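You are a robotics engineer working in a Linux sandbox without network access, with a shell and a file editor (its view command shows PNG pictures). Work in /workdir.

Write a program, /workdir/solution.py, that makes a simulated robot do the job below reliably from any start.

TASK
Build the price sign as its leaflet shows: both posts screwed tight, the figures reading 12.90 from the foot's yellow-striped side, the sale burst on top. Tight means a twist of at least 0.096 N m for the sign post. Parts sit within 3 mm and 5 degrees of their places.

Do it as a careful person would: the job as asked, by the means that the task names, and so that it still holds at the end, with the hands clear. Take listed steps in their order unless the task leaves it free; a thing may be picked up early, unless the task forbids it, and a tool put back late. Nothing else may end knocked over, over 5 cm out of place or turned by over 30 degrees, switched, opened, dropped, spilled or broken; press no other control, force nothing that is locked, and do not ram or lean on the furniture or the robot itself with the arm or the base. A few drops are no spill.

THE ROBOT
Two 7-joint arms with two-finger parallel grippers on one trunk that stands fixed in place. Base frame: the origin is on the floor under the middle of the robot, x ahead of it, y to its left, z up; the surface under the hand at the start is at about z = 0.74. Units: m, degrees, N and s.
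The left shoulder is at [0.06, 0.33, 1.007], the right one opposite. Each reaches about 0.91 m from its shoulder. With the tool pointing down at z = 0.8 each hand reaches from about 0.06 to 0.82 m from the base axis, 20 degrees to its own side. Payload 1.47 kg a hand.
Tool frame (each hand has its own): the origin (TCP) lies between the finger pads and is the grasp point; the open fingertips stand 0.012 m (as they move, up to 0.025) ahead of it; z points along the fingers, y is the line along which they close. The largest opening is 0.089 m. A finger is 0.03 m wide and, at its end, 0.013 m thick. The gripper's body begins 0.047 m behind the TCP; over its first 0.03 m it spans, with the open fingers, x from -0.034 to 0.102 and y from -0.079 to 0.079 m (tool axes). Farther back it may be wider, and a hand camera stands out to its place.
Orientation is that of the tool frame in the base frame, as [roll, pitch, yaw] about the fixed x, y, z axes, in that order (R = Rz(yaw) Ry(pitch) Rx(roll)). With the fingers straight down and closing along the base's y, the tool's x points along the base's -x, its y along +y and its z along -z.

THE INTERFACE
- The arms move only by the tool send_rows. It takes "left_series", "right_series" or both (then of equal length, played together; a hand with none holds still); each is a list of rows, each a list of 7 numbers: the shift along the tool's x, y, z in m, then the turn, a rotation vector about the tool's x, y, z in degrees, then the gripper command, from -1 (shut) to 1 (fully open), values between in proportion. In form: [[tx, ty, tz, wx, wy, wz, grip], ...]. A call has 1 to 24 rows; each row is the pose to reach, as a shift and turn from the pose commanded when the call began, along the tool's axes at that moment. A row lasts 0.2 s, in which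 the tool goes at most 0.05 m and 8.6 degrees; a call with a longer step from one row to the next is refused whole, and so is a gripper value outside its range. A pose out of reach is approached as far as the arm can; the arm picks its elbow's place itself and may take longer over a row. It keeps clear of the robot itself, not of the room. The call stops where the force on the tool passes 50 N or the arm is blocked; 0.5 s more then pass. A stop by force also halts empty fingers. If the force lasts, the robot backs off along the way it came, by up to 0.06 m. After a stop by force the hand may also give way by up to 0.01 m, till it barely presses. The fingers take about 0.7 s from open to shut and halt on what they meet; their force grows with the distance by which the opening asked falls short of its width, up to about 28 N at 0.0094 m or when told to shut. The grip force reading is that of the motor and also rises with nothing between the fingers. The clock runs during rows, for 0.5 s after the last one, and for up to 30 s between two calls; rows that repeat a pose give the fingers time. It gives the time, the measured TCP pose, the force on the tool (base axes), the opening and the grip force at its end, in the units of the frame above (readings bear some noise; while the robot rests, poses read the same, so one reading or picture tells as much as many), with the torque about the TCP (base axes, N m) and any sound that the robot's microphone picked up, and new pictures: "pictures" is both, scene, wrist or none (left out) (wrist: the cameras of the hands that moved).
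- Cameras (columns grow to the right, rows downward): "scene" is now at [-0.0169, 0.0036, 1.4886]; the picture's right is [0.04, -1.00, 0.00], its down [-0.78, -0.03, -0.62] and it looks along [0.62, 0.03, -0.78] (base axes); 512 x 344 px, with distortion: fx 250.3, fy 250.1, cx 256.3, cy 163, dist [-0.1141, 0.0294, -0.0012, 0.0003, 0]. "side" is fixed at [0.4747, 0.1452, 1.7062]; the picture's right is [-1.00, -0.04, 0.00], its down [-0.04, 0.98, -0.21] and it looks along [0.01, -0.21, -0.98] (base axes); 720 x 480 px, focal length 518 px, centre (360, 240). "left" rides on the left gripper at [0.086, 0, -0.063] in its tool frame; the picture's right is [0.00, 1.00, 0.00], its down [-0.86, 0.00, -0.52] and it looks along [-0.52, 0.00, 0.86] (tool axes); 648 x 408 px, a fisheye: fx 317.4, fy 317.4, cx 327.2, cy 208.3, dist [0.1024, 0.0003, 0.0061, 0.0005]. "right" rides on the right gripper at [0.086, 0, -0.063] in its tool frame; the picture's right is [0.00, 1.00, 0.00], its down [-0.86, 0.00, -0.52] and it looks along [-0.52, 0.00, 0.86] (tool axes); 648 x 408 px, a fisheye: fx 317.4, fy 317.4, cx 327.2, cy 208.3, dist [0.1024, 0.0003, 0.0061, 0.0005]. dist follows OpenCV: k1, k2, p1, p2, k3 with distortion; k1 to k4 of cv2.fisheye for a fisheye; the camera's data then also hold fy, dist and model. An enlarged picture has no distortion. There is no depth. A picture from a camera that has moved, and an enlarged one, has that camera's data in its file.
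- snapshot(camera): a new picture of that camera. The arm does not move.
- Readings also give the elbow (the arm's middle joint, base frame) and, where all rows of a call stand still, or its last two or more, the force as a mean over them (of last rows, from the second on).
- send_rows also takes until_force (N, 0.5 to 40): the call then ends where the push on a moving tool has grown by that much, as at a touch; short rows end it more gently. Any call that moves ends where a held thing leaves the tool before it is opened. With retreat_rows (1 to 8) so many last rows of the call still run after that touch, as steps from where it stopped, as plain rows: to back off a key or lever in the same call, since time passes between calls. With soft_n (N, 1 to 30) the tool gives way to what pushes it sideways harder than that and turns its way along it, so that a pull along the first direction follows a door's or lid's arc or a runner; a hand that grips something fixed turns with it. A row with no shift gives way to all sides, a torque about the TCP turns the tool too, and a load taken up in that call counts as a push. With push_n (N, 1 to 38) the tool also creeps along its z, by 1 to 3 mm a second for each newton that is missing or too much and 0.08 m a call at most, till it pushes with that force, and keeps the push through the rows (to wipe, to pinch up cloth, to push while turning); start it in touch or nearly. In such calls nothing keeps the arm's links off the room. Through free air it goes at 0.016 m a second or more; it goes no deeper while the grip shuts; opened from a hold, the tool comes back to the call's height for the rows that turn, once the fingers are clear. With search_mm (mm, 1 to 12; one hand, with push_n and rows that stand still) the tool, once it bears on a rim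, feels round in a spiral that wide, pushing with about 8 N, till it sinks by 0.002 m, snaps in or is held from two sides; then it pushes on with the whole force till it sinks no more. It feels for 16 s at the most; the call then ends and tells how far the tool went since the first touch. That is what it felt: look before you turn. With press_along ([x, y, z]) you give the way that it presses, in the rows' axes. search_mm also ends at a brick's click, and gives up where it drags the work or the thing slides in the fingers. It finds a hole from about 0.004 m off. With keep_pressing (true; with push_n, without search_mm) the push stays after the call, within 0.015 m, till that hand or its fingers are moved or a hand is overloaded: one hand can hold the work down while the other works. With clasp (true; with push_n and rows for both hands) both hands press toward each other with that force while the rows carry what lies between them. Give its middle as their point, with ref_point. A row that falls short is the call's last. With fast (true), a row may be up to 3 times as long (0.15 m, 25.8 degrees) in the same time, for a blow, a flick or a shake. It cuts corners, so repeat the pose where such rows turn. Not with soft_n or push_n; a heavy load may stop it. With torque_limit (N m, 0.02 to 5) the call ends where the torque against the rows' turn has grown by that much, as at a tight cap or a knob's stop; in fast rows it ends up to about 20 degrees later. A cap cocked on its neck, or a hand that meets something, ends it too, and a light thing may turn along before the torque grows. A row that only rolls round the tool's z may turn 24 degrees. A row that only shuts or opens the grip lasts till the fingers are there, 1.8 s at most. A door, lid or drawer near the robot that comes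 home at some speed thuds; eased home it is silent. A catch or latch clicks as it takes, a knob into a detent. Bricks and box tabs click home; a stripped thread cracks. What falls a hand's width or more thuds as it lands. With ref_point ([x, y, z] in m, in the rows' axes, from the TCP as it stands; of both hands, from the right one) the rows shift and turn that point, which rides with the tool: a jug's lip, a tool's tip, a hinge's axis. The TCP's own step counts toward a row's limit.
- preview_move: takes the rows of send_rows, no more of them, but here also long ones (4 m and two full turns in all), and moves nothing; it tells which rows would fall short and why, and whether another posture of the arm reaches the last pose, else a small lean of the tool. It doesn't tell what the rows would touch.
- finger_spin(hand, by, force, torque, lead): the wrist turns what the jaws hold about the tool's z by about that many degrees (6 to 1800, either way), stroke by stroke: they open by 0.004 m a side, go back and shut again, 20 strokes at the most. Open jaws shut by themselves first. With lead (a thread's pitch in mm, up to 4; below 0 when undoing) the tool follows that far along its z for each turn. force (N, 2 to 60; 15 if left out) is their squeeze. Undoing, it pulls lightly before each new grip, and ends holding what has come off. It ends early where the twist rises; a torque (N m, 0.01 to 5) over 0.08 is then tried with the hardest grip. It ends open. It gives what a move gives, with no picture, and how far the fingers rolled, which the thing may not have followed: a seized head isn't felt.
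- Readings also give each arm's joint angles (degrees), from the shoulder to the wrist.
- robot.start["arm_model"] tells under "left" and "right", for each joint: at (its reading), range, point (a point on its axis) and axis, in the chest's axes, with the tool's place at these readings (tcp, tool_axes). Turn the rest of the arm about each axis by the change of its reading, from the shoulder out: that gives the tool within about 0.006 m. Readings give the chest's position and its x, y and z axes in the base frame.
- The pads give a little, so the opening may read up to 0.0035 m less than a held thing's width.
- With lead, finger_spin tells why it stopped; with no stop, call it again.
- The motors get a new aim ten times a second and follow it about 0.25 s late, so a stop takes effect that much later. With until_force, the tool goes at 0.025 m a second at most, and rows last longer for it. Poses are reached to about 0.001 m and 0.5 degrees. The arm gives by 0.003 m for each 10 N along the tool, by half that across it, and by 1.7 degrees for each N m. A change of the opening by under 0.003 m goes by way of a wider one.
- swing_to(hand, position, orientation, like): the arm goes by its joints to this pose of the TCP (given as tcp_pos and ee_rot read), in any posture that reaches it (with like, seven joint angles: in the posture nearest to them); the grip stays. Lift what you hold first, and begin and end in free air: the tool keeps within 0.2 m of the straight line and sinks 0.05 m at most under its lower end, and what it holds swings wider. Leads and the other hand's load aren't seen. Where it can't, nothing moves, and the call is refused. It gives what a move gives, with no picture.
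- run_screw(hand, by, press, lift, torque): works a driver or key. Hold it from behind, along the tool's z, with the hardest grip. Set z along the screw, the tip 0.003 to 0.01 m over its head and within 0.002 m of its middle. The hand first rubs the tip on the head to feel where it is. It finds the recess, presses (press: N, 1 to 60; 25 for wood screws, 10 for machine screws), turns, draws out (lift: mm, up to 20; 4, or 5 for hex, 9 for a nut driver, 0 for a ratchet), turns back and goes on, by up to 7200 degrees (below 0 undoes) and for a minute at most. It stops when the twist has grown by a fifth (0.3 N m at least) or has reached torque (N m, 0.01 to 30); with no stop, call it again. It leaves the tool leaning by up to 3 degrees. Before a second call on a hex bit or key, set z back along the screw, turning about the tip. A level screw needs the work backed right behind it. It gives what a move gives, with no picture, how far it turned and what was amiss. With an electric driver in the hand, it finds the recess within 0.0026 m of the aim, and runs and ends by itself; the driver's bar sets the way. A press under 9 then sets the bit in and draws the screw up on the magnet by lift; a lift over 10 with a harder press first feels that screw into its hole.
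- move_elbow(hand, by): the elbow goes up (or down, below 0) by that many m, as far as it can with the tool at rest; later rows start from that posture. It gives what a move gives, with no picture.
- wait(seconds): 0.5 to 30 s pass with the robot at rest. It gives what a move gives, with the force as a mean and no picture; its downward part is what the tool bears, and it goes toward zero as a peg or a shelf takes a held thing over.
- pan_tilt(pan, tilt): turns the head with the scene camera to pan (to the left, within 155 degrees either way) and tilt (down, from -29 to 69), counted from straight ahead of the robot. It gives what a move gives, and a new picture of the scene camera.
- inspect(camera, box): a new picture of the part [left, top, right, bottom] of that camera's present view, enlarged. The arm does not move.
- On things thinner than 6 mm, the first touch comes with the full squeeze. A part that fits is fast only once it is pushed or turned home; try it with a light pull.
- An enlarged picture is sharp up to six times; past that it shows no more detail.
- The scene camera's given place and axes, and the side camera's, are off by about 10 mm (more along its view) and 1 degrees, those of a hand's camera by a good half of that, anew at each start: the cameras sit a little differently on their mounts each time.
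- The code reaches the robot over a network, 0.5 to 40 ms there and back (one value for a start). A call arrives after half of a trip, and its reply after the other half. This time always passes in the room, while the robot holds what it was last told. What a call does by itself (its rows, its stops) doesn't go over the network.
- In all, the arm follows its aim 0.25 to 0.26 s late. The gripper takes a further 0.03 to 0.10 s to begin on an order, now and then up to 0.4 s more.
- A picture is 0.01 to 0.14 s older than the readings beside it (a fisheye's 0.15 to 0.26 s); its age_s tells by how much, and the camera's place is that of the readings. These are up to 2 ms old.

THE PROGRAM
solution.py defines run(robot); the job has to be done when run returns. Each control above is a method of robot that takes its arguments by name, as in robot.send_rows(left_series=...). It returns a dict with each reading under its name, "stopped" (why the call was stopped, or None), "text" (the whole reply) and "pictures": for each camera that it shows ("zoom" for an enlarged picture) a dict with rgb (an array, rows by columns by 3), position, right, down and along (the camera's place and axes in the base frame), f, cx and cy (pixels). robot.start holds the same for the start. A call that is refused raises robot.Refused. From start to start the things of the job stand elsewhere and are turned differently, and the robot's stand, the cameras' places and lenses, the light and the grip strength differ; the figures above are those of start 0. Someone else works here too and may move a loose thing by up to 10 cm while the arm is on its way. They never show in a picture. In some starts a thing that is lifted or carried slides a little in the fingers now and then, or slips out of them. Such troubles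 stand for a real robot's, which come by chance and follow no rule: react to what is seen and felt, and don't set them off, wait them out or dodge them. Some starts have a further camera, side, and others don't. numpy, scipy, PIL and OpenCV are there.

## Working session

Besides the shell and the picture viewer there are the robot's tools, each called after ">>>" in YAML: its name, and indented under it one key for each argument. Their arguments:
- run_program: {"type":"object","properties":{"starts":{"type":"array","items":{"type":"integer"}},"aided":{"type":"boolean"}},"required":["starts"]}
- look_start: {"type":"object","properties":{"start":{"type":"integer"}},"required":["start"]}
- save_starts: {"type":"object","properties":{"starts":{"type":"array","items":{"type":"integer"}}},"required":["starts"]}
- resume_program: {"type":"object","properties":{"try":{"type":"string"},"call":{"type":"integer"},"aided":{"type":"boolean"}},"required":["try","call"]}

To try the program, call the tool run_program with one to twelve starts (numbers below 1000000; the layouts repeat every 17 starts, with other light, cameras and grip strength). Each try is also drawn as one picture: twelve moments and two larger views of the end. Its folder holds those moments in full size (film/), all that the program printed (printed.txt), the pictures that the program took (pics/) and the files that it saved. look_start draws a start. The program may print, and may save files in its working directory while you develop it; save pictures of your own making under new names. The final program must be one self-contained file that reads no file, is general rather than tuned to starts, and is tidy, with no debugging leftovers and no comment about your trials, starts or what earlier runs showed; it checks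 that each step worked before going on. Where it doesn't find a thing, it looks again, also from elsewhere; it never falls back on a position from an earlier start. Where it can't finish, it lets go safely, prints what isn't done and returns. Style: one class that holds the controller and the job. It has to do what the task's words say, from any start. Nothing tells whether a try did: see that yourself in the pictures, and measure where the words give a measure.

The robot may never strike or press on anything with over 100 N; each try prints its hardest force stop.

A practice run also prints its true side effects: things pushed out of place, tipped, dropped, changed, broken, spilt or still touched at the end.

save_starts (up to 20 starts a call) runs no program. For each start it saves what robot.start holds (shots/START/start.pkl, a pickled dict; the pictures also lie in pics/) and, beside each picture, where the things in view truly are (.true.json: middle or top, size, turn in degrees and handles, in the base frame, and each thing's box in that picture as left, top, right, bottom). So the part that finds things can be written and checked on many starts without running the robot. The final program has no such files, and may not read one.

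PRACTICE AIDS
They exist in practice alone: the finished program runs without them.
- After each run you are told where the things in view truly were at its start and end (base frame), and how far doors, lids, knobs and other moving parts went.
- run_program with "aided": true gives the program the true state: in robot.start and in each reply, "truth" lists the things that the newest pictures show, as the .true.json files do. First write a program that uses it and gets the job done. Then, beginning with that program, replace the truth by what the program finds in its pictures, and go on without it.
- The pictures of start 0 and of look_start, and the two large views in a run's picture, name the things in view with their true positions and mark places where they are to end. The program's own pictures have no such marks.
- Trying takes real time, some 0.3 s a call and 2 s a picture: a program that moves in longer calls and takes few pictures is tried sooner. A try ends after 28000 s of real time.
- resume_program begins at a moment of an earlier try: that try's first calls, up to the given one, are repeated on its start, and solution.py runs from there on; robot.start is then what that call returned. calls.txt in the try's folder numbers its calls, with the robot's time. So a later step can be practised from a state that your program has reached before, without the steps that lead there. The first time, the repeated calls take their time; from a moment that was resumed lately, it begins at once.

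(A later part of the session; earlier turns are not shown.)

View /workdir/runs/002_start0/pics/002_zoom.png

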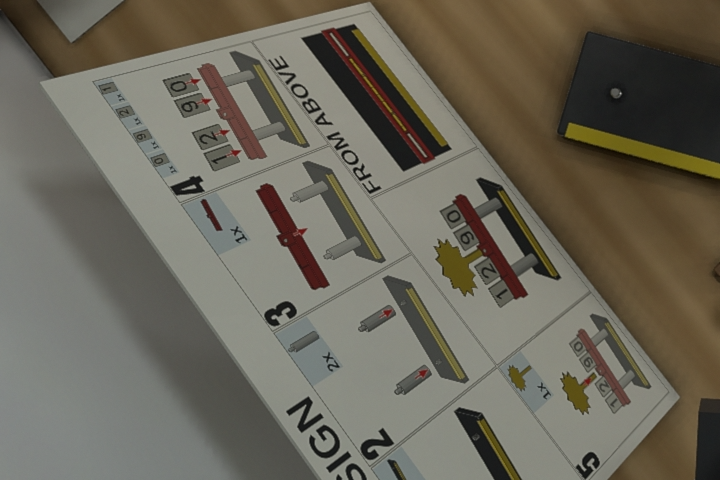

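View /workdir/runs/002_start0/pics/004_zoom.png

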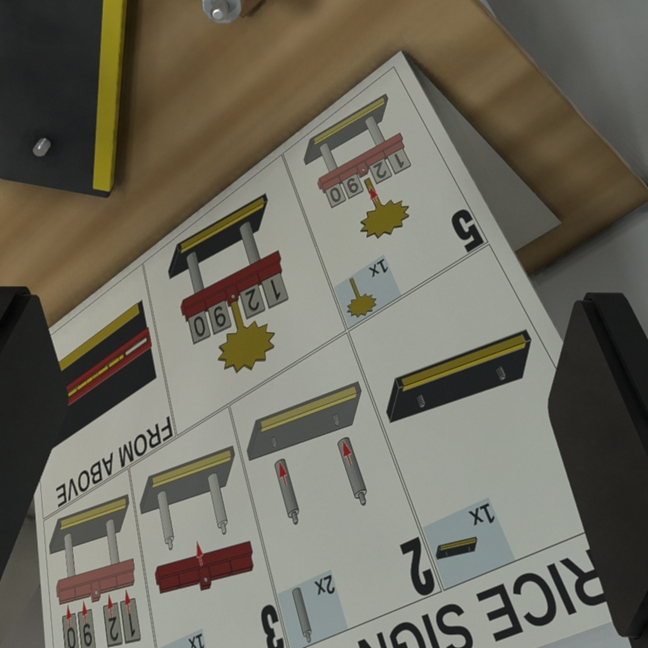

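View /workdir/runs/002_start0/pics/005_zoom.png

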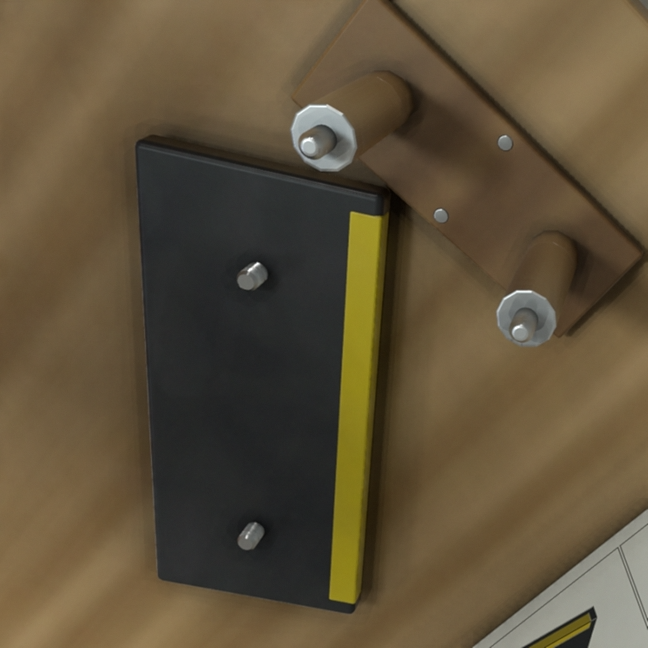

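View /workdir/runs/002_start0/pics/007_zoom.png

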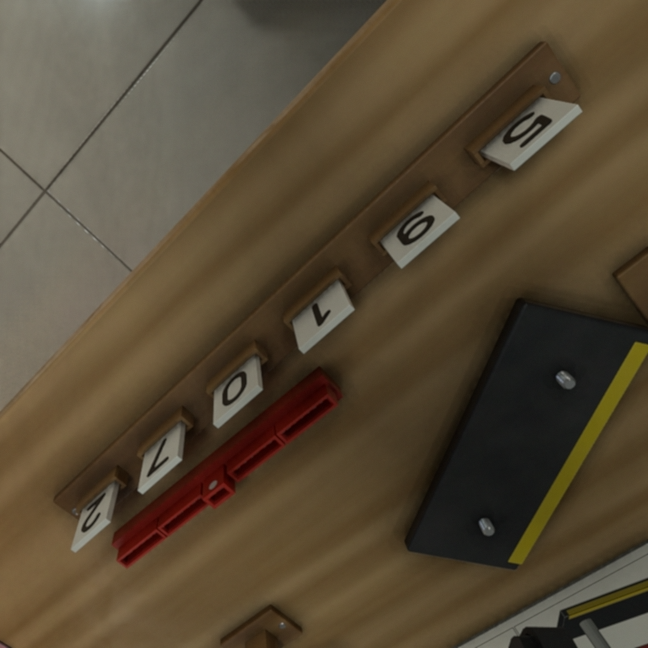

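View /workdir/runs/002_start0/film.png

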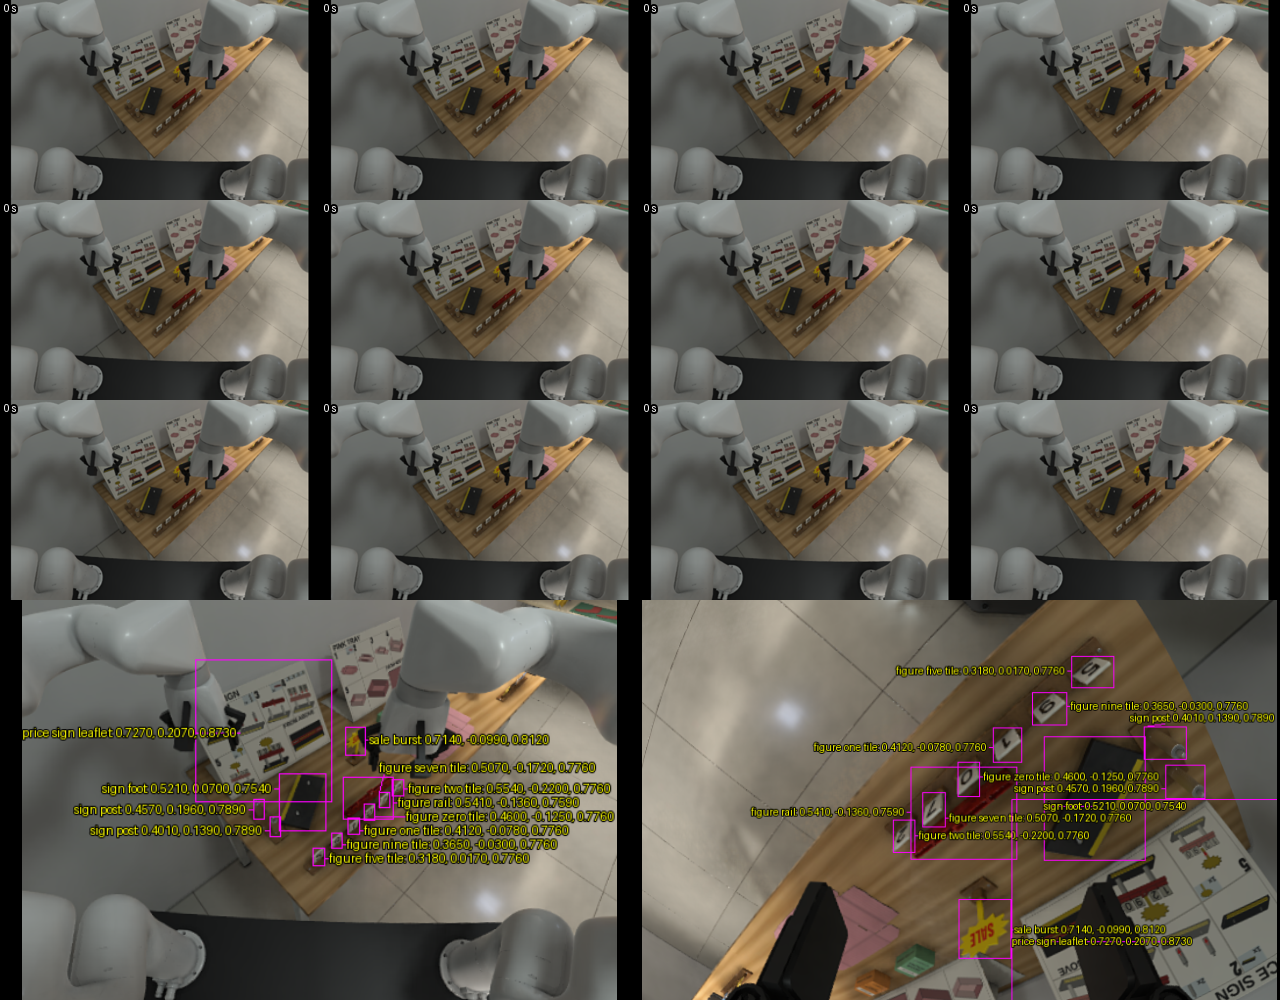

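```bash
cd /workdir; cat > dev.py <<'E'
import numpy as np, cv2, pickle, json, os
from scipy.spatial.transform import Rotation as Rot
def unit(v): v=np.asarray(v,float); return v/np.linalg.norm(v)
def frame(z,x):
    z=unit(z); x=np.asarray(x,float); x=unit(x-z*(x@z)); return np.column_stack([x,np.cross(z,x),z])
def az(a): a=np.radians(a); return np.array([np.cos(a),np.sin(a),0.])
def down(a,lean=0):
    "camera side towards azimuth a; lean>0 leans the hand's body to the camera side"
    return frame([0,0,-1],az(a))@Rot.from_euler('y',-lean,degrees=True).as_matrix()
class Bot:
    def __init__(s,robot):
        s.r=robot; s.st=robot.start; s.grip={'left':1.,'right':1.}; s.log=[]
    def call(s,name,**k):
        r=getattr(s.r,name)(**k)
        if 'left_tcp_pos' in r: s.st=r
        if r.get('stopped'): print('STOPPED',name,r['stopped'])
        return r
    def pose(s,h):
        return np.array(s.st[h+'_tcp_pos']),Rot.from_euler('xyz',s.st[h+'_ee_rot'],degrees=True).as_matrix()
    def move(s,h,p,R=None,grip=None,step=.04,turn=8,**k):
        if grip is not None: s.grip[h]=grip
        for it in range(4):
            p0,R0=s.pose(h)
            if R is None: R=R0
            d=R0.T@(np.asarray(p)-p0); w=Rot.from_matrix(R0.T@R).as_rotvec(degrees=True)
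            n=max(1,int(np.ceil(max(np.linalg.norm(d)/step,np.linalg.norm(w)/turn))))
            rows=[[*(d*i/n),*(w*i/n),s.grip[h]] for i in range(1,min(n,24)+1)]
            r=s.call('send_rows',**{h+'_series':[[float(a) for a in x] for x in rows]},**k)
            if n<=24 or r['stopped']: break
        return r
    def swing(s,h,p,R,**k):
        return s.call('swing_to',hand=h,position=[float(a) for a in p],orientation=[float(a) for a in Rot.from_matrix(R).as_euler('xyz',degrees=True)],**k)
    def cam(s,h):
        p,R=s.pose(h); c=s.r.start['pictures'].get(h) if False else None
        ax=np.array([[0,1,0],[-.856,0,-.517],[-.517,0,.856]])
        return p+R@[.086,0,-.063], ax@R.T
    def fish(s,h,P):
        c,A=s.cam(h); q=(np.atleast_2d(P)-c)@A.T; r=np.hypot(q[:,0],q[:,1]); t=np.arctan2(r,q[:,2])
        td=t*(1+.1024*t**2+.0003*t**4+.0061*t**6)
        return np.array([327.2,208.3])+317.4*q[:,:2]*(td/np.maximum(r,1e-9))[:,None]
    def zoom(s,h,P,half):
        u=s.fish(h,P)[0]
        return s.call('inspect',camera=h,box=[int(max(0,u[0]-half)),int(max(0,u[1]-half)),int(min(648,u[0]+half)),int(min(408,u[1]+half))])
    def view(s,h,P,a,elev,dist):
        "pose that has the camera at azimuth a, elevation elev, looking at P"
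        d=az(a)*np.cos(np.radians(elev))+np.array([0,0,np.sin(np.radians(elev))])
        R=down(a,58.9-elev)
        return np.asarray(P)+d*dist-R@[.086,0,-.063],R
E
cat > solution.py <<'E'
import sys; sys.path.insert(0,'/workdir')
from dev import *
def run(robot):
    print(os.getcwd())
    b=Bot(robot)
    P=np.array([.541,-.136,.765])
    r=b.move('right',*b.view('right',P,-136,58.9,.2),pictures='wrist'); print(r['text'])
    b.zoom('right',P,170); b.zoom('right',P,50)
    r=b.move('right',*b.view('right',P,-136,88,.2),pictures='wrist'); print(r['text'])
    b.zoom('right',P,170); b.zoom('right',P,50); b.zoom('right',P+.06*az(-46),70)
    P=np.array([.714,-.099,.81])
    b.move('right',[.5,-.2,.98],down(-135))
    r=b.move('right',*b.view('right',P,-135,35,.25),pictures='wrist'); print(r['text'])
    b.zoom('right',P,120)
    b.move('right',[.4,-.3,1.05],down(180))
    P=np.array([.727,.207,.87])
    r=b.move('left',*b.view('left',P,-137,40,.4),pictures='wrist'); print(r['text'])
    for dx in (-.13,0,.13):
        for dz in (-.06,.06):
            b.zoom('left',P+az(-47)*dx+dz*unit([.35,.37,.86]),60)
    P=np.array([.43,.167,.79])
    r=b.move('left',*b.view('left',P,150,45,.22),pictures='wrist'); print(r['text'])
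    b.zoom('left',P,120)
E
```

```text
(no output)
```

>>> run_program:
  starts: [0]
  aided: true

```text
start 0: the program ran to its end; ended at 15 s after 20 calls; force stops 0; side effects: none; picture: runs/003_start0/film.png
truly, at the start (base frame, m): sign foot middle [0.521, 0.07, 0.754], turned 167.0 degrees; figure rail middle [0.541, -0.136, 0.759], turned -46.0 degrees; figure one tile middle [0.412, -0.078, 0.776], turned -45.0 degrees; figure two tile middle [0.554, -0.22, 0.776], turned -45.0 degrees; figure nine tile middle [0.365, -0.03, 0.776], turned -45.0 degrees; figure zero tile middle [0.46, -0.125, 0.776], turned -45.0 degrees; sale burst middle [0.714, -0.099, 0.812], turned -45.0 degrees; sign post middle [0.401, 0.139, 0.789], turned -45.0 degrees; sign post middle [0.457, 0.196, 0.789], turned -45.0 degrees; figure seven tile middle [0.507, -0.172, 0.776], turned -45.0 degrees; figure five tile middle [0.318, 0.017, 0.776], turned -45.0 degrees; price sign leaflet middle [0.727, 0.207, 0.873], turned -47.0 degrees
truly, at the end (base frame, m): sign foot middle [0.521, 0.07, 0.754], turned 167.0 degrees; figure rail middle [0.541, -0.136, 0.759], turned -46.0 degrees; figure one tile middle [0.412, -0.078, 0.776], turned -45.0 degrees; figure two tile middle [0.554, -0.22, 0.776], turned -45.0 degrees; figure nine tile middle [0.365, -0.03, 0.776], turned -45.0 degrees; figure zero tile middle [0.46, -0.125, 0.776], turned -45.0 degrees; sale burst middle [0.714, -0.099, 0.812], turned -45.0 degrees; sign post middle [0.401, 0.139, 0.789], turned -45.0 degrees; sign post middle [0.457, 0.196, 0.789], turned -45.0 degrees; figure five tile middle [0.318, 0.017, 0.776], turned -45.0 degrees; figure seven tile middle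 [0.507, -0.172, 0.776], turned -45.0 degrees; price sign leaflet middle [0.727, 0.207, 0.873], turned -47.0 degrees
truly, parts that move: pink tray left inner wall turns from 90 (shut) to 0 (open) degrees: 0 at the start, 0 to 0 on the way, 0 at the end; pink tray left wall top turns from 90 (shut) to 0 (open) degrees: 0 at the start, 0 to 0 on the way, 0 at the end; pink tray left front ear turns from 90 (shut) to 0 (open) degrees: 0 at the start, 0 to 0 on the way, 0 at the end; pink tray left outer wall turns from 90 (shut) to 0 (open) degrees: 0 at the start, 0 to 0 on the way, 0 at the end; pink tray left back ear turns from 90 (shut) to 0 (open) degrees: 0 at the start, 0 to 0 on the way, 0 at the end
.0, 0.0, 0.0], [0.0, 1.0, 0.0001], [0.0, -0.0001, 1.0]]
head pan, tilt: [2.4, 51.3]
t: 8.3
left_tcp_pos: [0.4326, 0.2485, 1.0661]
left_ee_rot: [-180.0, 0.0, -180.0]
left_wrist_force: [-0.5, -0.2, -0.1]
left_moment: [-0.02, -0.01, 0.0]
left_gripper_width: 0.0887
left_grasp_force: 0.1
left_joint angles: [71.0, -30.0, -45.5, 118.9, -21.0, 83.6, -147.9]
left_elbow: [0.058, 0.4495, 1.2765]
right_tcp_pos: [0.6428, -0.1701, 0.9305]
right_ee_rot: [179.8, 24.0, -135.2]
right_wrist_force: [1.0, -0.2, 0.3]
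right_moment: [-0.01, 0.05, -0.04]
right_gripper_width: 0.0888
right_grasp_force: 0.0
right_joint angles: [126.6, -78.4, -80.8, 105.7, -79.9, 71.8, -170.5]
right_elbow: [0.2743, -0.5267, 1.0748]
right joints allow a turn about the tool's z of: [360.0, 0.0]
chest position: [-0.0, -0.0, 1.0071]
chest axes: [[1.0, 0.0, 0.0], [0.0, 1.0, 0.0], [0.0, 0.0, 1.0]]
head pan, tilt: [2.4, 51.3]
t: 12.2
left_tcp_pos: [0.5776, 0.0665, 1.0953]
left_ee_rot: [179.9, 19.1, -136.6]
left_wrist_force: [0.8, 0.4, 0.6]
left_moment: [-0.02, -0.01, 0.0]
left_gripper_width: 0.0887
left_grasp_force: 0.1
left_joint angles: [68.1, 21.7, -44.3, 77.6, -3.1, 80.0, -109.4]
left_elbow: [0.1474, 0.2096, 1.2629]
right_tcp_pos: [0.4006, -0.2999, 1.049]
right_ee_rot: [-179.8, 0.0, -179.6]
right_wrist_force: [0.0, -0.8, 1.0]
right_moment: [-0.03, -0.05, -0.01]
right_gripper_width: 0.0888
right_grasp_force: 0.1
right_joint angles: [94.0, -65.6, -50.3, 124.1, -46.5, 104.6, -127.6]
right_elbow: [0.1164, -0.582, 1.1625]
left joints allow a turn about the tool's z of: [70.0, -310.0]
chest position: [-0.0001, 0.0001, 1.0071]
chest axes: [[1.0, 0.0, 0.0], [0.0, 1.0, -0.0001], [0.0, 0.0001, 1.0]]
head pan, tilt: [2.4, 51.3]
t: 15.0
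left_tcp_pos: [0.3803, 0.1972, 0.9053]
left_ee_rot: [-179.6, 14.2, 149.4]
left_wrist_force: [0.3, -0.2, 0.1]
left_moment: [-0.01, -0.01, 0.03]
left_gripper_width: 0.0887
left_grasp_force: 0.1
left_joint angles: [70.3, -43.4, -50.2, 156.8, -43.2, 46.9, -157.3]
left_elbow: [0.0423, 0.5092, 1.2431]
right_tcp_pos: [0.4006, -0.2998, 1.049]
right_ee_rot: [-179.9, 0.0, -179.6]
right_wrist_force: [-0.6, -0.5, 0.0]
right_moment: [0.01, 0.0, 0.02]
right_gripper_width: 0.0888
right_grasp_force: 0.1
right_joint angles: [93.9, -65.7, -50.3, 124.1, -46.4, 104.6, -127.6]
right_elbow: [0.1195, -0.5819, 1.1567]
left joints allow a turn about the tool's z of: [30.0, -360.0]
chest position: [-0.0, -0.0, 1.0071]
chest axes: [[1.0, 0.0, 0.0], [0.0, 1.0, 0.0], [0.0, 0.0, 1.0]]
head pan, tilt: [2.4, 51.3]
```

```bash
cd /workdir; head -3 runs/003_start0/printed.txt; ls runs/003_start0/pics | grep png; cat > mont.py <<'E'
import sys,cv2,numpy as np,os
out,cols,w=sys.argv[1],int(sys.argv[2]),int(sys.argv[3]); ims=[]
for f in sys.argv[4:]:
    im=cv2.imread(f); k=w/im.shape[1]; im=cv2.resize(im,None,fx=k,fy=k,interpolation=cv2.INTER_AREA if k<1 else cv2.INTER_CUBIC)[:,:w]
    if im.shape[1]<w: im=np.pad(im,((0,0),(0,w-im.shape[1]),(0,0)))
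    cv2.putText(im,os.path.basename(f)[:-4],(5,16),0,0.5,(0,255,255),1); ims.append(im)
rows=[]
for i in range(0,len(ims),cols):
    r=ims[i:i+cols]; h=max(a.shape[0] for a in r)
    r=[np.pad(a,((0,h-a.shape[0]),(0,0),(0,0))) for a in r]; r+=[r[0]*0]*(cols-len(r)); rows.append(np.hstack(r))
cv2.imwrite(out,np.vstack(rows))
E
cd runs/003_start0/pics; python3 /workdir/mont.py /workdir/my/a.png 3 600 $(ls *zoom.png | head -6);  python3 /workdir/mont.py /workdir/my/b.png 3 500 $(ls *zoom.png | tail -7)
```

```text
/workdir/runs/003_start0
t: 3.2
left_tcp_pos: [0.4327, 0.2482, 1.0661]
000_left.png
000_right.png
000_scene.png
000_side.png
001_right.png
002_zoom.png
003_zoom.png
004_right.png
005_zoom.png
006_zoom.png
007_zoom.png
010_right.png
011_zoom.png
013_left.png
015_zoom.png
016_zoom.png
017_zoom.png
018_zoom.png
019_zoom.png
020_zoom.png
021_left.png
022_zoom.png
```

View /workdir/my/a.png

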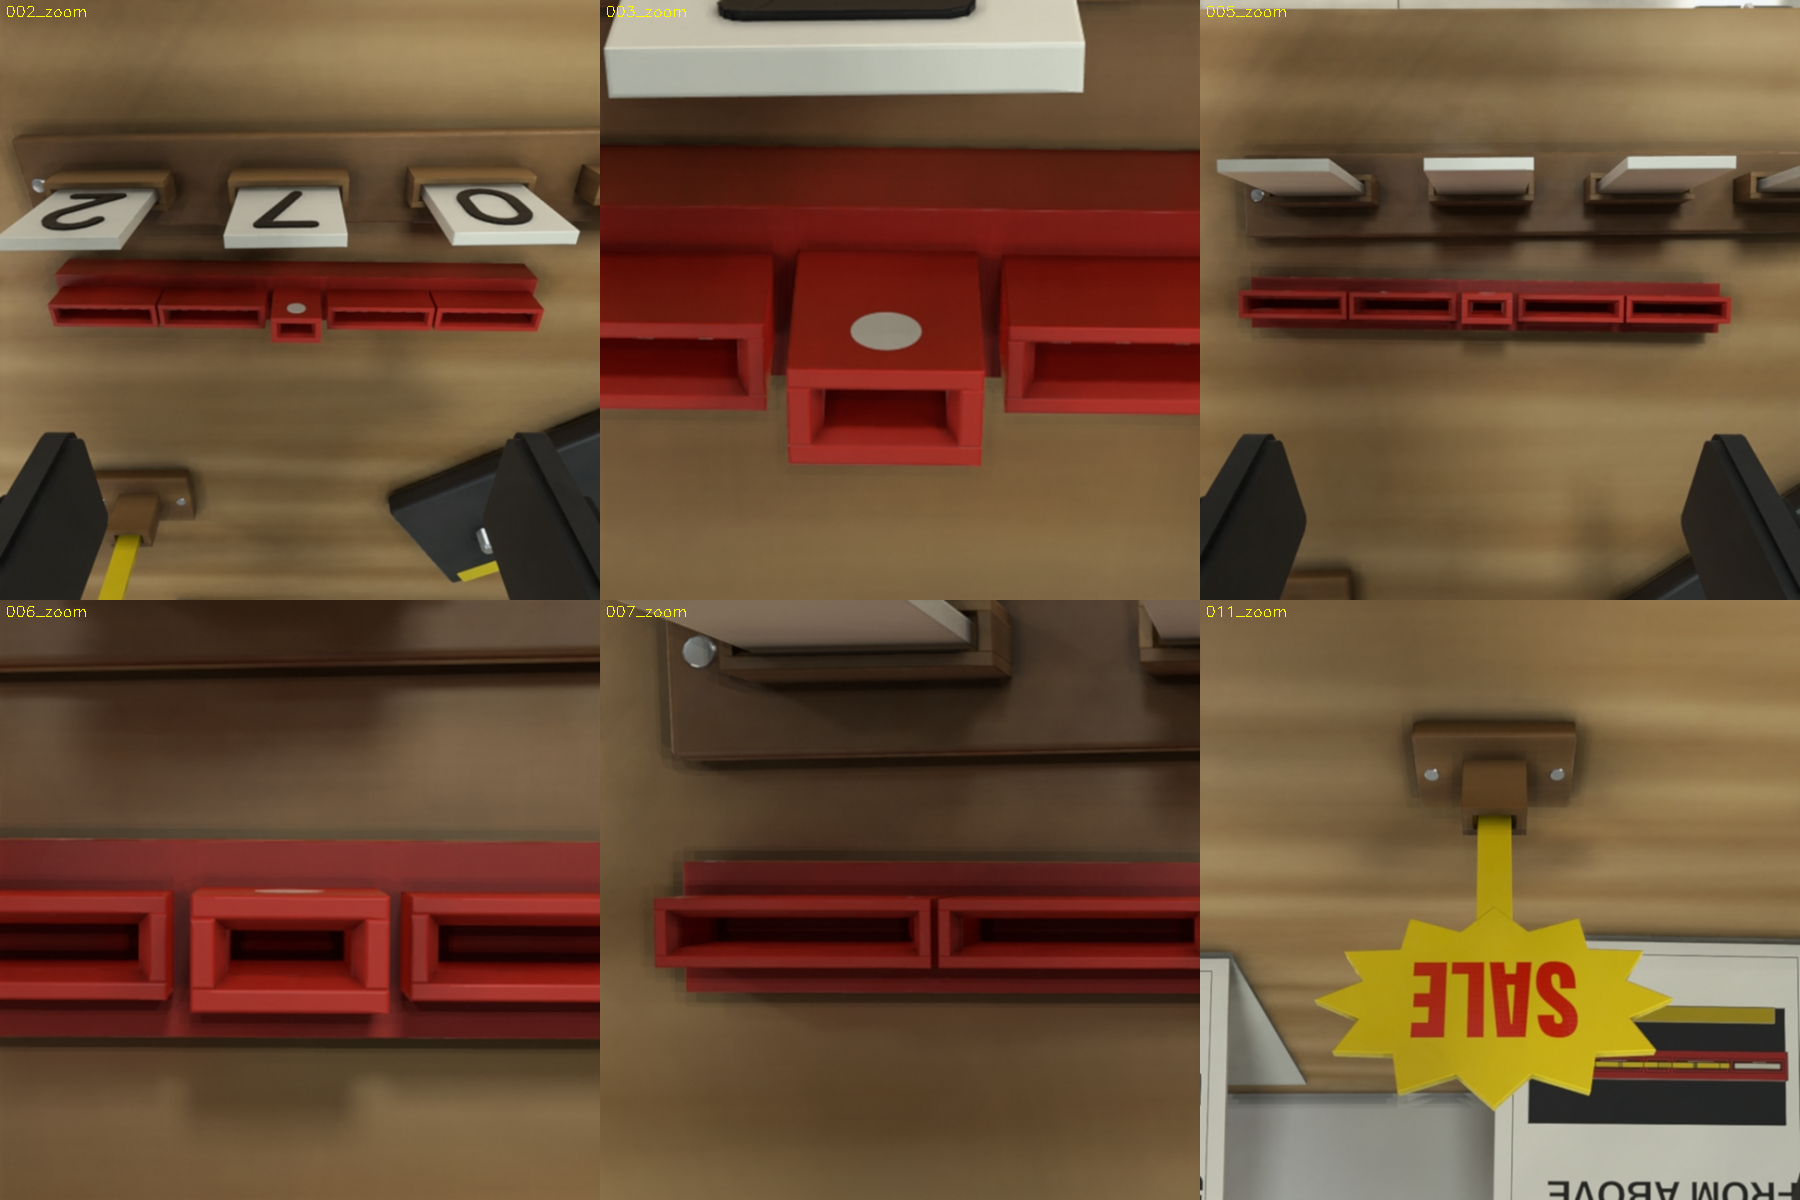

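View /workdir/my/b.png

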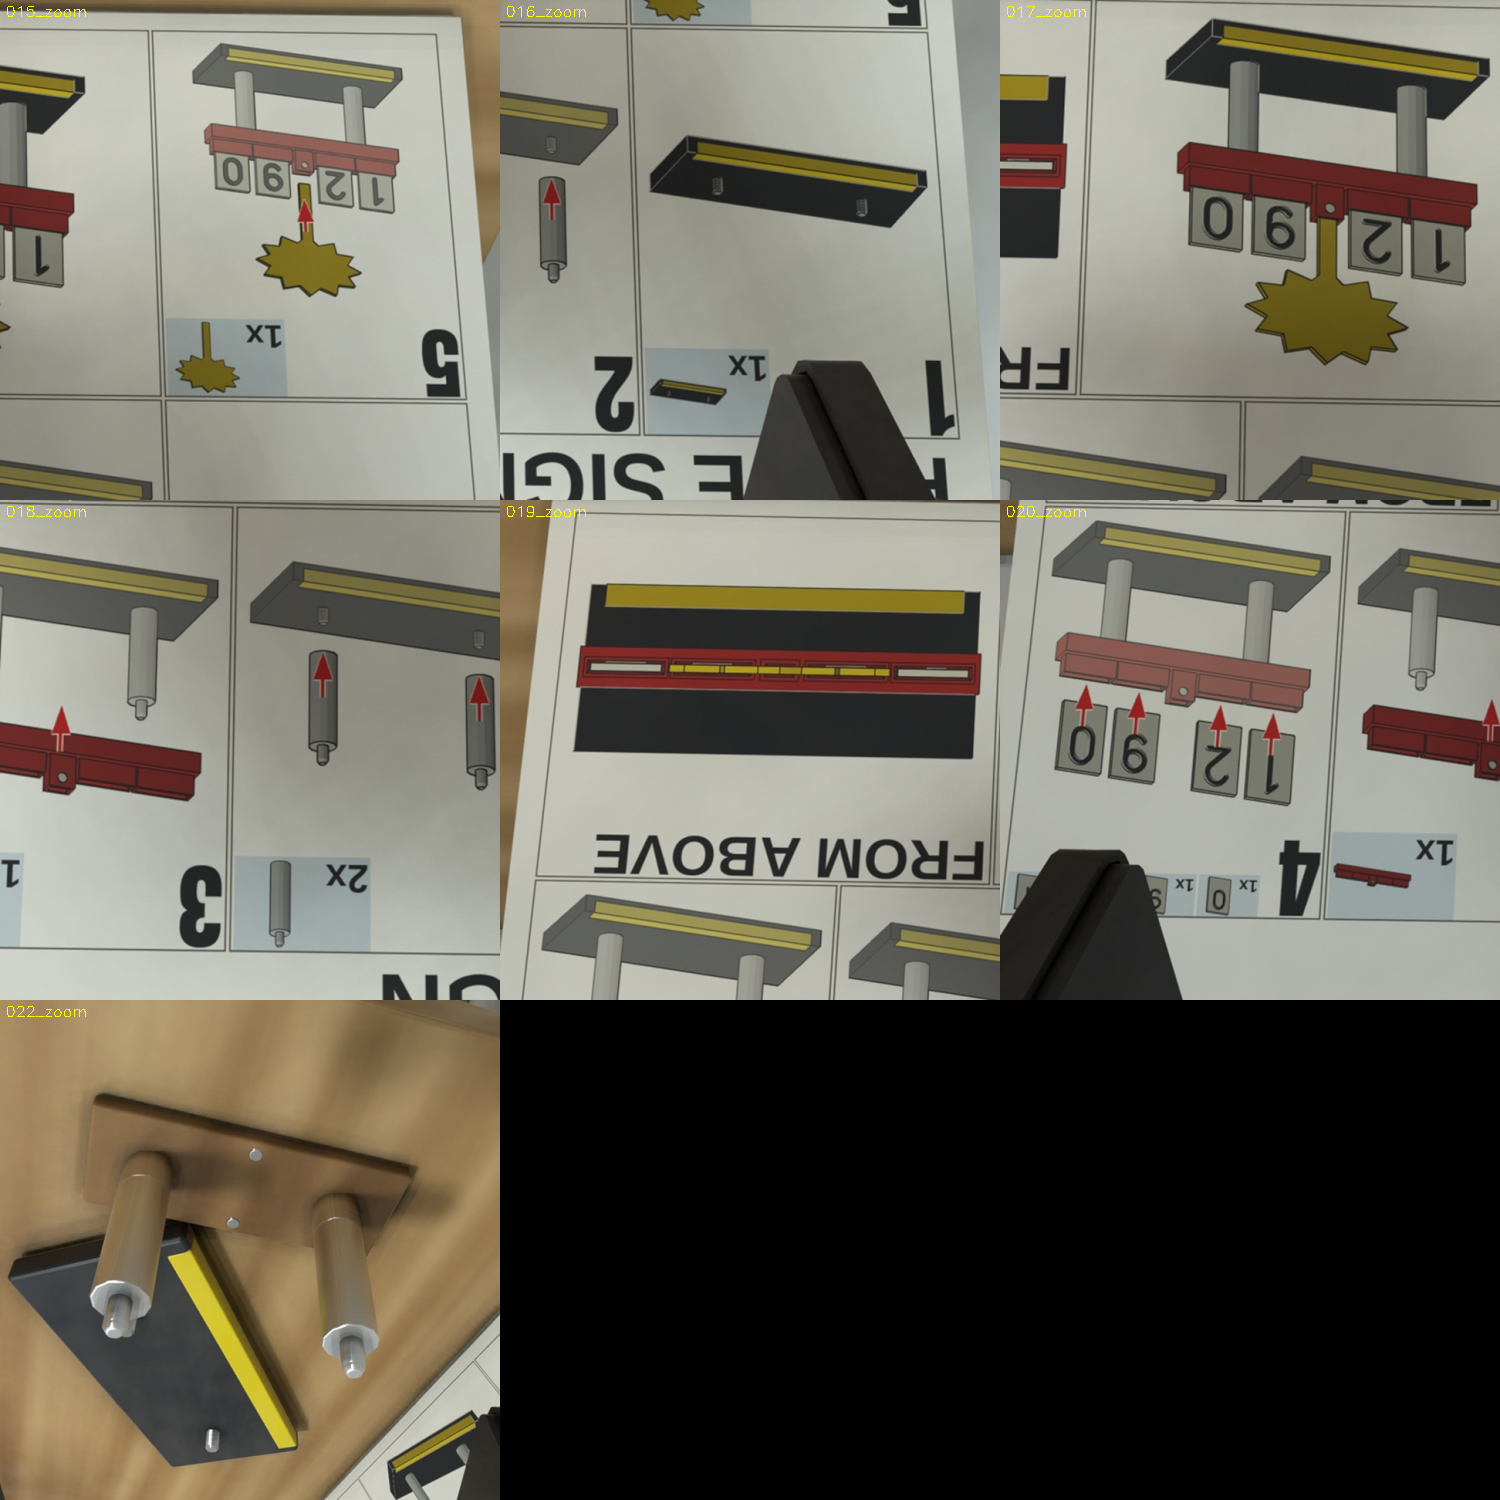

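```bash
cd /workdir; cat > /tmp/a.py <<'E'
import pickle,numpy as np
from scipy.spatial.transform import Rotation as Rot
np.set_printoptions(precision=4,suppress=True,linewidth=200)
for s in range(8):
    d=pickle.load(open(f'shots/{s}/start.pkl','rb'))
    for h in('left','right'):
        p=d['pictures'][h]; R=Rot.from_euler('xyz',d[h+'_ee_rot'],degrees=True).as_matrix()
        m=d['arm_model'][h]
        print(s,h,R.T@(p['position']-d[h+'_tcp_pos']),R.T@p['along'],R.T@p['right'],p['f'],p['cx'],p['cy'],p['dist'], np.array(m['tcp'])+d['chest position']-d[h+'_tcp_pos'])
    p=d['pictures']['scene']; print('   ',p['f'],p['cx'],p['cy'],p['dist'],p['position'])
E
python3 /tmp/a.py
cat > solution.py <<'E'
import sys; sys.path.insert(0,'/workdir')
from dev import *
def run(robot):
    b=Bot(robot); out=[]
    def rec(h,r): out.append((h,{k:v for k,v in b.st.items() if k!='pictures'},r['pictures']['zoom']))
    for h,o in (('right','left'),('left','right')):
        b.move(o,[.35,.45 if o=='left' else -.45,1.08],down(180))
        P=np.array([.50,.0,.76])
        for a,e,d in ((180,60,.3),(135,50,.28),(135,80,.28),(90,60,.28),(45,70,.3),(90,80,.25),(150,40,.3),(200,55,.25),(200,85,.25)):
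            if h=='left': a+=30
            r=b.move(h,*b.view(h,P,a,e,d)); b.call('wait',seconds=.5)
            print(h,a,e,b.st[h+'_joint angles'],b.st[h+'_elbow'],np.round(1000*(b.pose(h)[0]-b.view(h,P,a,e,d)[0]),1))
            rec(h,b.zoom(h,P,130))
    pickle.dump(out,open('cal.pkl','wb'))
E
```

```text
0 left [ 0.0878 -0.0005 -0.0634] [-0.5169  0.0007  0.856 ] [-0.0003  1.     -0.0009] 317.4 327.2 208.3 [0.1024 0.0003 0.0061 0.0005] [-0.0002 -0.0001 -0.0001]
0 right [ 0.0856  0.0007 -0.0637] [-0.517   0.0004  0.856 ] [-0.0006  1.     -0.0008] 317.4 327.2 208.3 [0.1024 0.0003 0.0061 0.0005] [-0.0002 -0.0001  0.    ]
    250.3 256.3 163.0 [-0.1141  0.0294 -0.0012  0.0003  0.    ] [-0.0169  0.0036  1.4886]
1 left [ 0.087   0.0006 -0.0634] [-0.5167  0.0019  0.8561] [ 0.0014  1.     -0.0014] 317.4 327.2 208.3 [0.1024 0.0003 0.0061 0.0005] [-0.0002 -0.0002  0.    ]
1 right [ 0.0853 -0.0001 -0.0638] [-0.5165  0.002   0.8563] [ 0.0012  1.     -0.0016] 317.4 327.2 208.3 [0.1024 0.0003 0.0061 0.0005] [-0.0003 -0.0001  0.    ]
    305.2 256.3 163.0 [-0.1141  0.0294 -0.0012  0.0003  0.    ] [-0.0111  0.0067  1.497 ]
2 left [ 0.0873 -0.     -0.0636] [-0.5174  0.0002  0.8558] [0.0021 1.     0.001 ] 317.4 327.2 208.3 [0.1024 0.0003 0.0061 0.0005] [ 0.0001 -0.0003  0.    ]
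2 right [ 0.0854  0.0008 -0.064 ] [-0.5178  0.0008  0.8555] [0.0025 1.     0.0006] 317.4 327.2 208.3 [0.1024 0.0003 0.0061 0.0005] [ 0.0001 -0.0002  0.0002]
    288.8 256.3 163.0 [-0.1141  0.0294 -0.0012  0.0003  0.    ] [-0.0178  0.013   1.4886]
3 left [ 0.0838  0.0013 -0.0588] [-0.5162  0.0011  0.8565] [ 0.0009  1.     -0.0007] 317.4 327.2 208.3 [0.1024 0.0003 0.0061 0.0005] [ 0.  0. -0.]
3 right [ 0.0851 -0.0003 -0.0639] [-0.5159  0.0006  0.8566] [ 0.0003  1.     -0.0005] 317.4 327.2 208.3 [0.1024 0.0003 0.0061 0.0005] [ 0.     -0.0001 -0.0003]
    302.6 256.3 163.0 [-0.1141  0.0294 -0.0012  0.0003  0.    ] [-0.0149 -0.0021  1.4911]
4 left [ 0.0857 -0.0013 -0.0636] [-0.5163  0.001   0.8564] [ 0.0003  1.     -0.001 ] 317.4 327.2 208.3 [0.1024 0.0003 0.0061 0.0005] [0.0001 0.0001 0.0001]
4 right [ 0.0872  0.0005 -0.064 ] [-0.5163  0.0008  0.8564] [ 0.0002  1.     -0.0008] 317.4 327.2 208.3 [0.1024 0.0003 0.0061 0.0005] [ 0.0001 -0.0001  0.    ]
    262.3 256.3 163.0 [-0.1141  0.0294 -0.0012  0.0003  0.    ] [-0.0117  0.004   1.496 ]
5 left [ 0.0876  0.     -0.0636] [-0.5171  0.0012  0.8559] [-0.0002  1.     -0.0016] 317.4 327.2 208.3 [0.1024 0.0003 0.0061 0.0005] [-0.0001 -0.0001 -0.0001]
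5 right [ 0.0858  0.0004 -0.0639] [-0.5175  0.001   0.8557] [-0.0006  1.     -0.0015] 317.4 327.2 208.3 [0.1024 0.0003 0.0061 0.0005] [-0.0001 -0.0003 -0.0001]
    234.5 256.3 163.0 [-0.1141  0.0294 -0.0012  0.0003  0.    ] [-0.015  -0.0102  1.4918]
6 left [ 0.0875  0.0005 -0.0634] [-0.5153 -0.0012  0.857 ] [-0.0001  1.      0.0013] 317.4 327.2 208.3 [0.1024 0.0003 0.0061 0.0005] [ 0.      0.     -0.0001]
6 right [ 0.0851  0.0008 -0.0639] [-0.5155 -0.001   0.8569] [0.     1.     0.0012] 317.4 327.2 208.3 [0.1024 0.0003 0.0061 0.0005] [0.     0.0002 0.    ]
    256.0 256.3 163.0 [-0.1141  0.0294 -0.0012  0.0003  0.    ] [-0.0188  0.0178  1.4886]
7 left [ 0.086  -0.0007 -0.0635] [-0.5156 -0.0003  0.8568] [-0.0004  1.      0.    ] 317.4 327.2 208.3 [0.1024 0.0003 0.0061 0.0005] [-0.0001  0.0001  0.0001]
7 right [ 0.0866  0.0006 -0.0639] [-0.5157 -0.0001  0.8567] [-0.0004  1.     -0.0002] 317.4 327.2 208.3 [0.1024 0.0003 0.0061 0.0005] [ 0.0001 -0.0001  0.0002]
    235.2 256.3 163.0 [-0.1141  0.0294 -0.0012  0.0003  0.    ] [-0.0144 -0.0014  1.4917]
```

>>> run_program:
  starts: [0]

```text
start 0: the program ran to its end; ended at 59 s after 56 calls; force stops 0; side effects: none; picture: runs/004_start0/film.png
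truly, at the start (base frame, m): sign foot middle [0.521, 0.07, 0.754], turned 167.0 degrees; figure rail middle [0.541, -0.136, 0.759], turned -46.0 degrees; figure one tile middle [0.412, -0.078, 0.776], turned -45.0 degrees; figure two tile middle [0.554, -0.22, 0.776], turned -45.0 degrees; figure nine tile middle [0.365, -0.03, 0.776], turned -45.0 degrees; figure zero tile middle [0.46, -0.125, 0.776], turned -45.0 degrees; sale burst middle [0.714, -0.099, 0.812], turned -45.0 degrees; sign post middle [0.401, 0.139, 0.789], turned -45.0 degrees; sign post middle [0.457, 0.196, 0.789], turned -45.0 degrees; figure seven tile middle [0.507, -0.172, 0.776], turned -45.0 degrees; figure five tile middle [0.318, 0.017, 0.776], turned -45.0 degrees; price sign leaflet middle [0.727, 0.207, 0.873], turned -47.0 degrees
truly, at the end (base frame, m): sign foot middle [0.521, 0.07, 0.754], turned 167.0 degrees; figure rail middle [0.541, -0.136, 0.759], turned -46.0 degrees; figure one tile middle [0.412, -0.078, 0.776], turned -45.0 degrees; figure two tile middle [0.554, -0.22, 0.776], turned -45.0 degrees; figure nine tile middle [0.365, -0.03, 0.776], turned -45.0 degrees; figure zero tile middle [0.46, -0.125, 0.776], turned -45.0 degrees; sale burst middle [0.714, -0.099, 0.812], turned -45.0 degrees; sign post middle [0.401, 0.139, 0.789], turned -45.0 degrees; sign post middle [0.457, 0.196, 0.789], turned -45.0 degrees; figure seven tile middle [0.507, -0.172, 0.776], turned -45.0 degrees; figure five tile middle [0.318, 0.017, 0.776], turned -45.0 degrees; price sign leaflet middle [0.727, 0.207, 0.873], turned -47.0 degrees
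truly, parts that move: pink tray left inner wall turns from 90 (shut) to 0 (open) degrees: 0 at the start, 0 to 0 on the way, 0 at the end
right 180 60 [60.4, 7.1, -20.3, 110.8, 3.5, 63.1, -141.3] [0.1178, -0.2667, 1.2915] [ 0.7 -0.7 -0.6]
right 135 50 [67.5, 17.5, -20.5, 103.0, -3.1, 61.0, -85.9] [0.1301, -0.2131, 1.2732] [-1.1  0.5  0.4]
right 135 80 [45.5, 22.5, -21.3, 93.2, 28.8, 75.5, -119.5] [0.1826, -0.2331, 1.2594] [ 0.1  0.3 -0.2]
right 90 60 [64.8, 25.4, -29.3, 91.8, 14.2, 65.6, -58.0] [0.1554, -0.1885, 1.2501] [-0.3 -0.5 -0.3]
right 45 70 [72.1, 16.9, -39.4, 103.6, 15.9, 53.1, -18.4] [0.1273, -0.2215, 1.279] [0.3 0.  0.1]
right 90 80 [58.0, 11.6, -29.5, 116.5, 33.3, 47.6, -81.9] [0.1375, -0.2575, 1.2851] [-0.5  0.3  0.7]
right 150 40 [80.8, 11.0, -25.0, 114.3, -17.3, 55.5, -83.8] [0.1002, -0.2308, 1.287] [ 0.1 -0.4  0. ]
right 200 55 [62.7, 7.5, -24.2, 119.8, 2.0, 49.9, -162.5] [0.1188, -0.2649, 1.2901] [-0.2  0.3  0.2]
right 200 85 [42.0, 53.2, -20.0, 46.8, 19.6, 107.9, -172.1] [0.271, -0.168, 1.1448] [ 0.7 -0.2 -0.1]
left 210 60 [74.7, 14.4, -35.4, 103.6, 10.2, 65.4, -114.3] [0.1204, 0.2274, 1.2787] [1.9 1.1 1. ]
left 165 50 [74.6, -2.7, -32.0, 129.1, -7.7, 45.3, -147.2] [0.0943, 0.3053, 1.2987] [-1.1 -0.5 -0.7]
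left 165 80 [52.5, 40.8, -31.3, 65.8, 23.4, 99.5, -171.5] [0.2171, 0.1674, 1.1988] [-0.8 -0.9 -0.2]
left 120 60 [-35.9, 40.6, 87.0, 108.8, -42.4, 75.3, -175.5] [0.2484, 0.3998, 1.2276] [0.8 0.8 1.4]
left 75 70 [-17.2, 92.1, 120.5, 98.5, -87.9, 125.4, -175.0] [0.3515, 0.3731, 1.0214] [-23.4  12.2 -16.4]
left 120 80 [5.9, 83.7, 110.1, 62.9, -89.4, 131.5, -168.6] [0.3448, 0.2498, 1.0575] [-0.1 -0.9  0. ]
left 180 40 [-19.9, 95.1, 117.0, 129.9, -96.1, 119.5, -77.4] [0.3513, 0.3863, 1.0032] [ 0.6 -0.   0.4]
left 230 55 [-8.2, 94.8, 116.3, 97.2, -95.0, 119.4, -44.2] [0.3573, 0.3253, 1.0042] [-0.1 -0.1 -1.1]
left 230 85 [-23.9, 103.0, 120.0, 91.7, -78.2, 107.7, -58.5] [0.3458, 0.407, 0.9714] [-0.   1.1  1.2]
```

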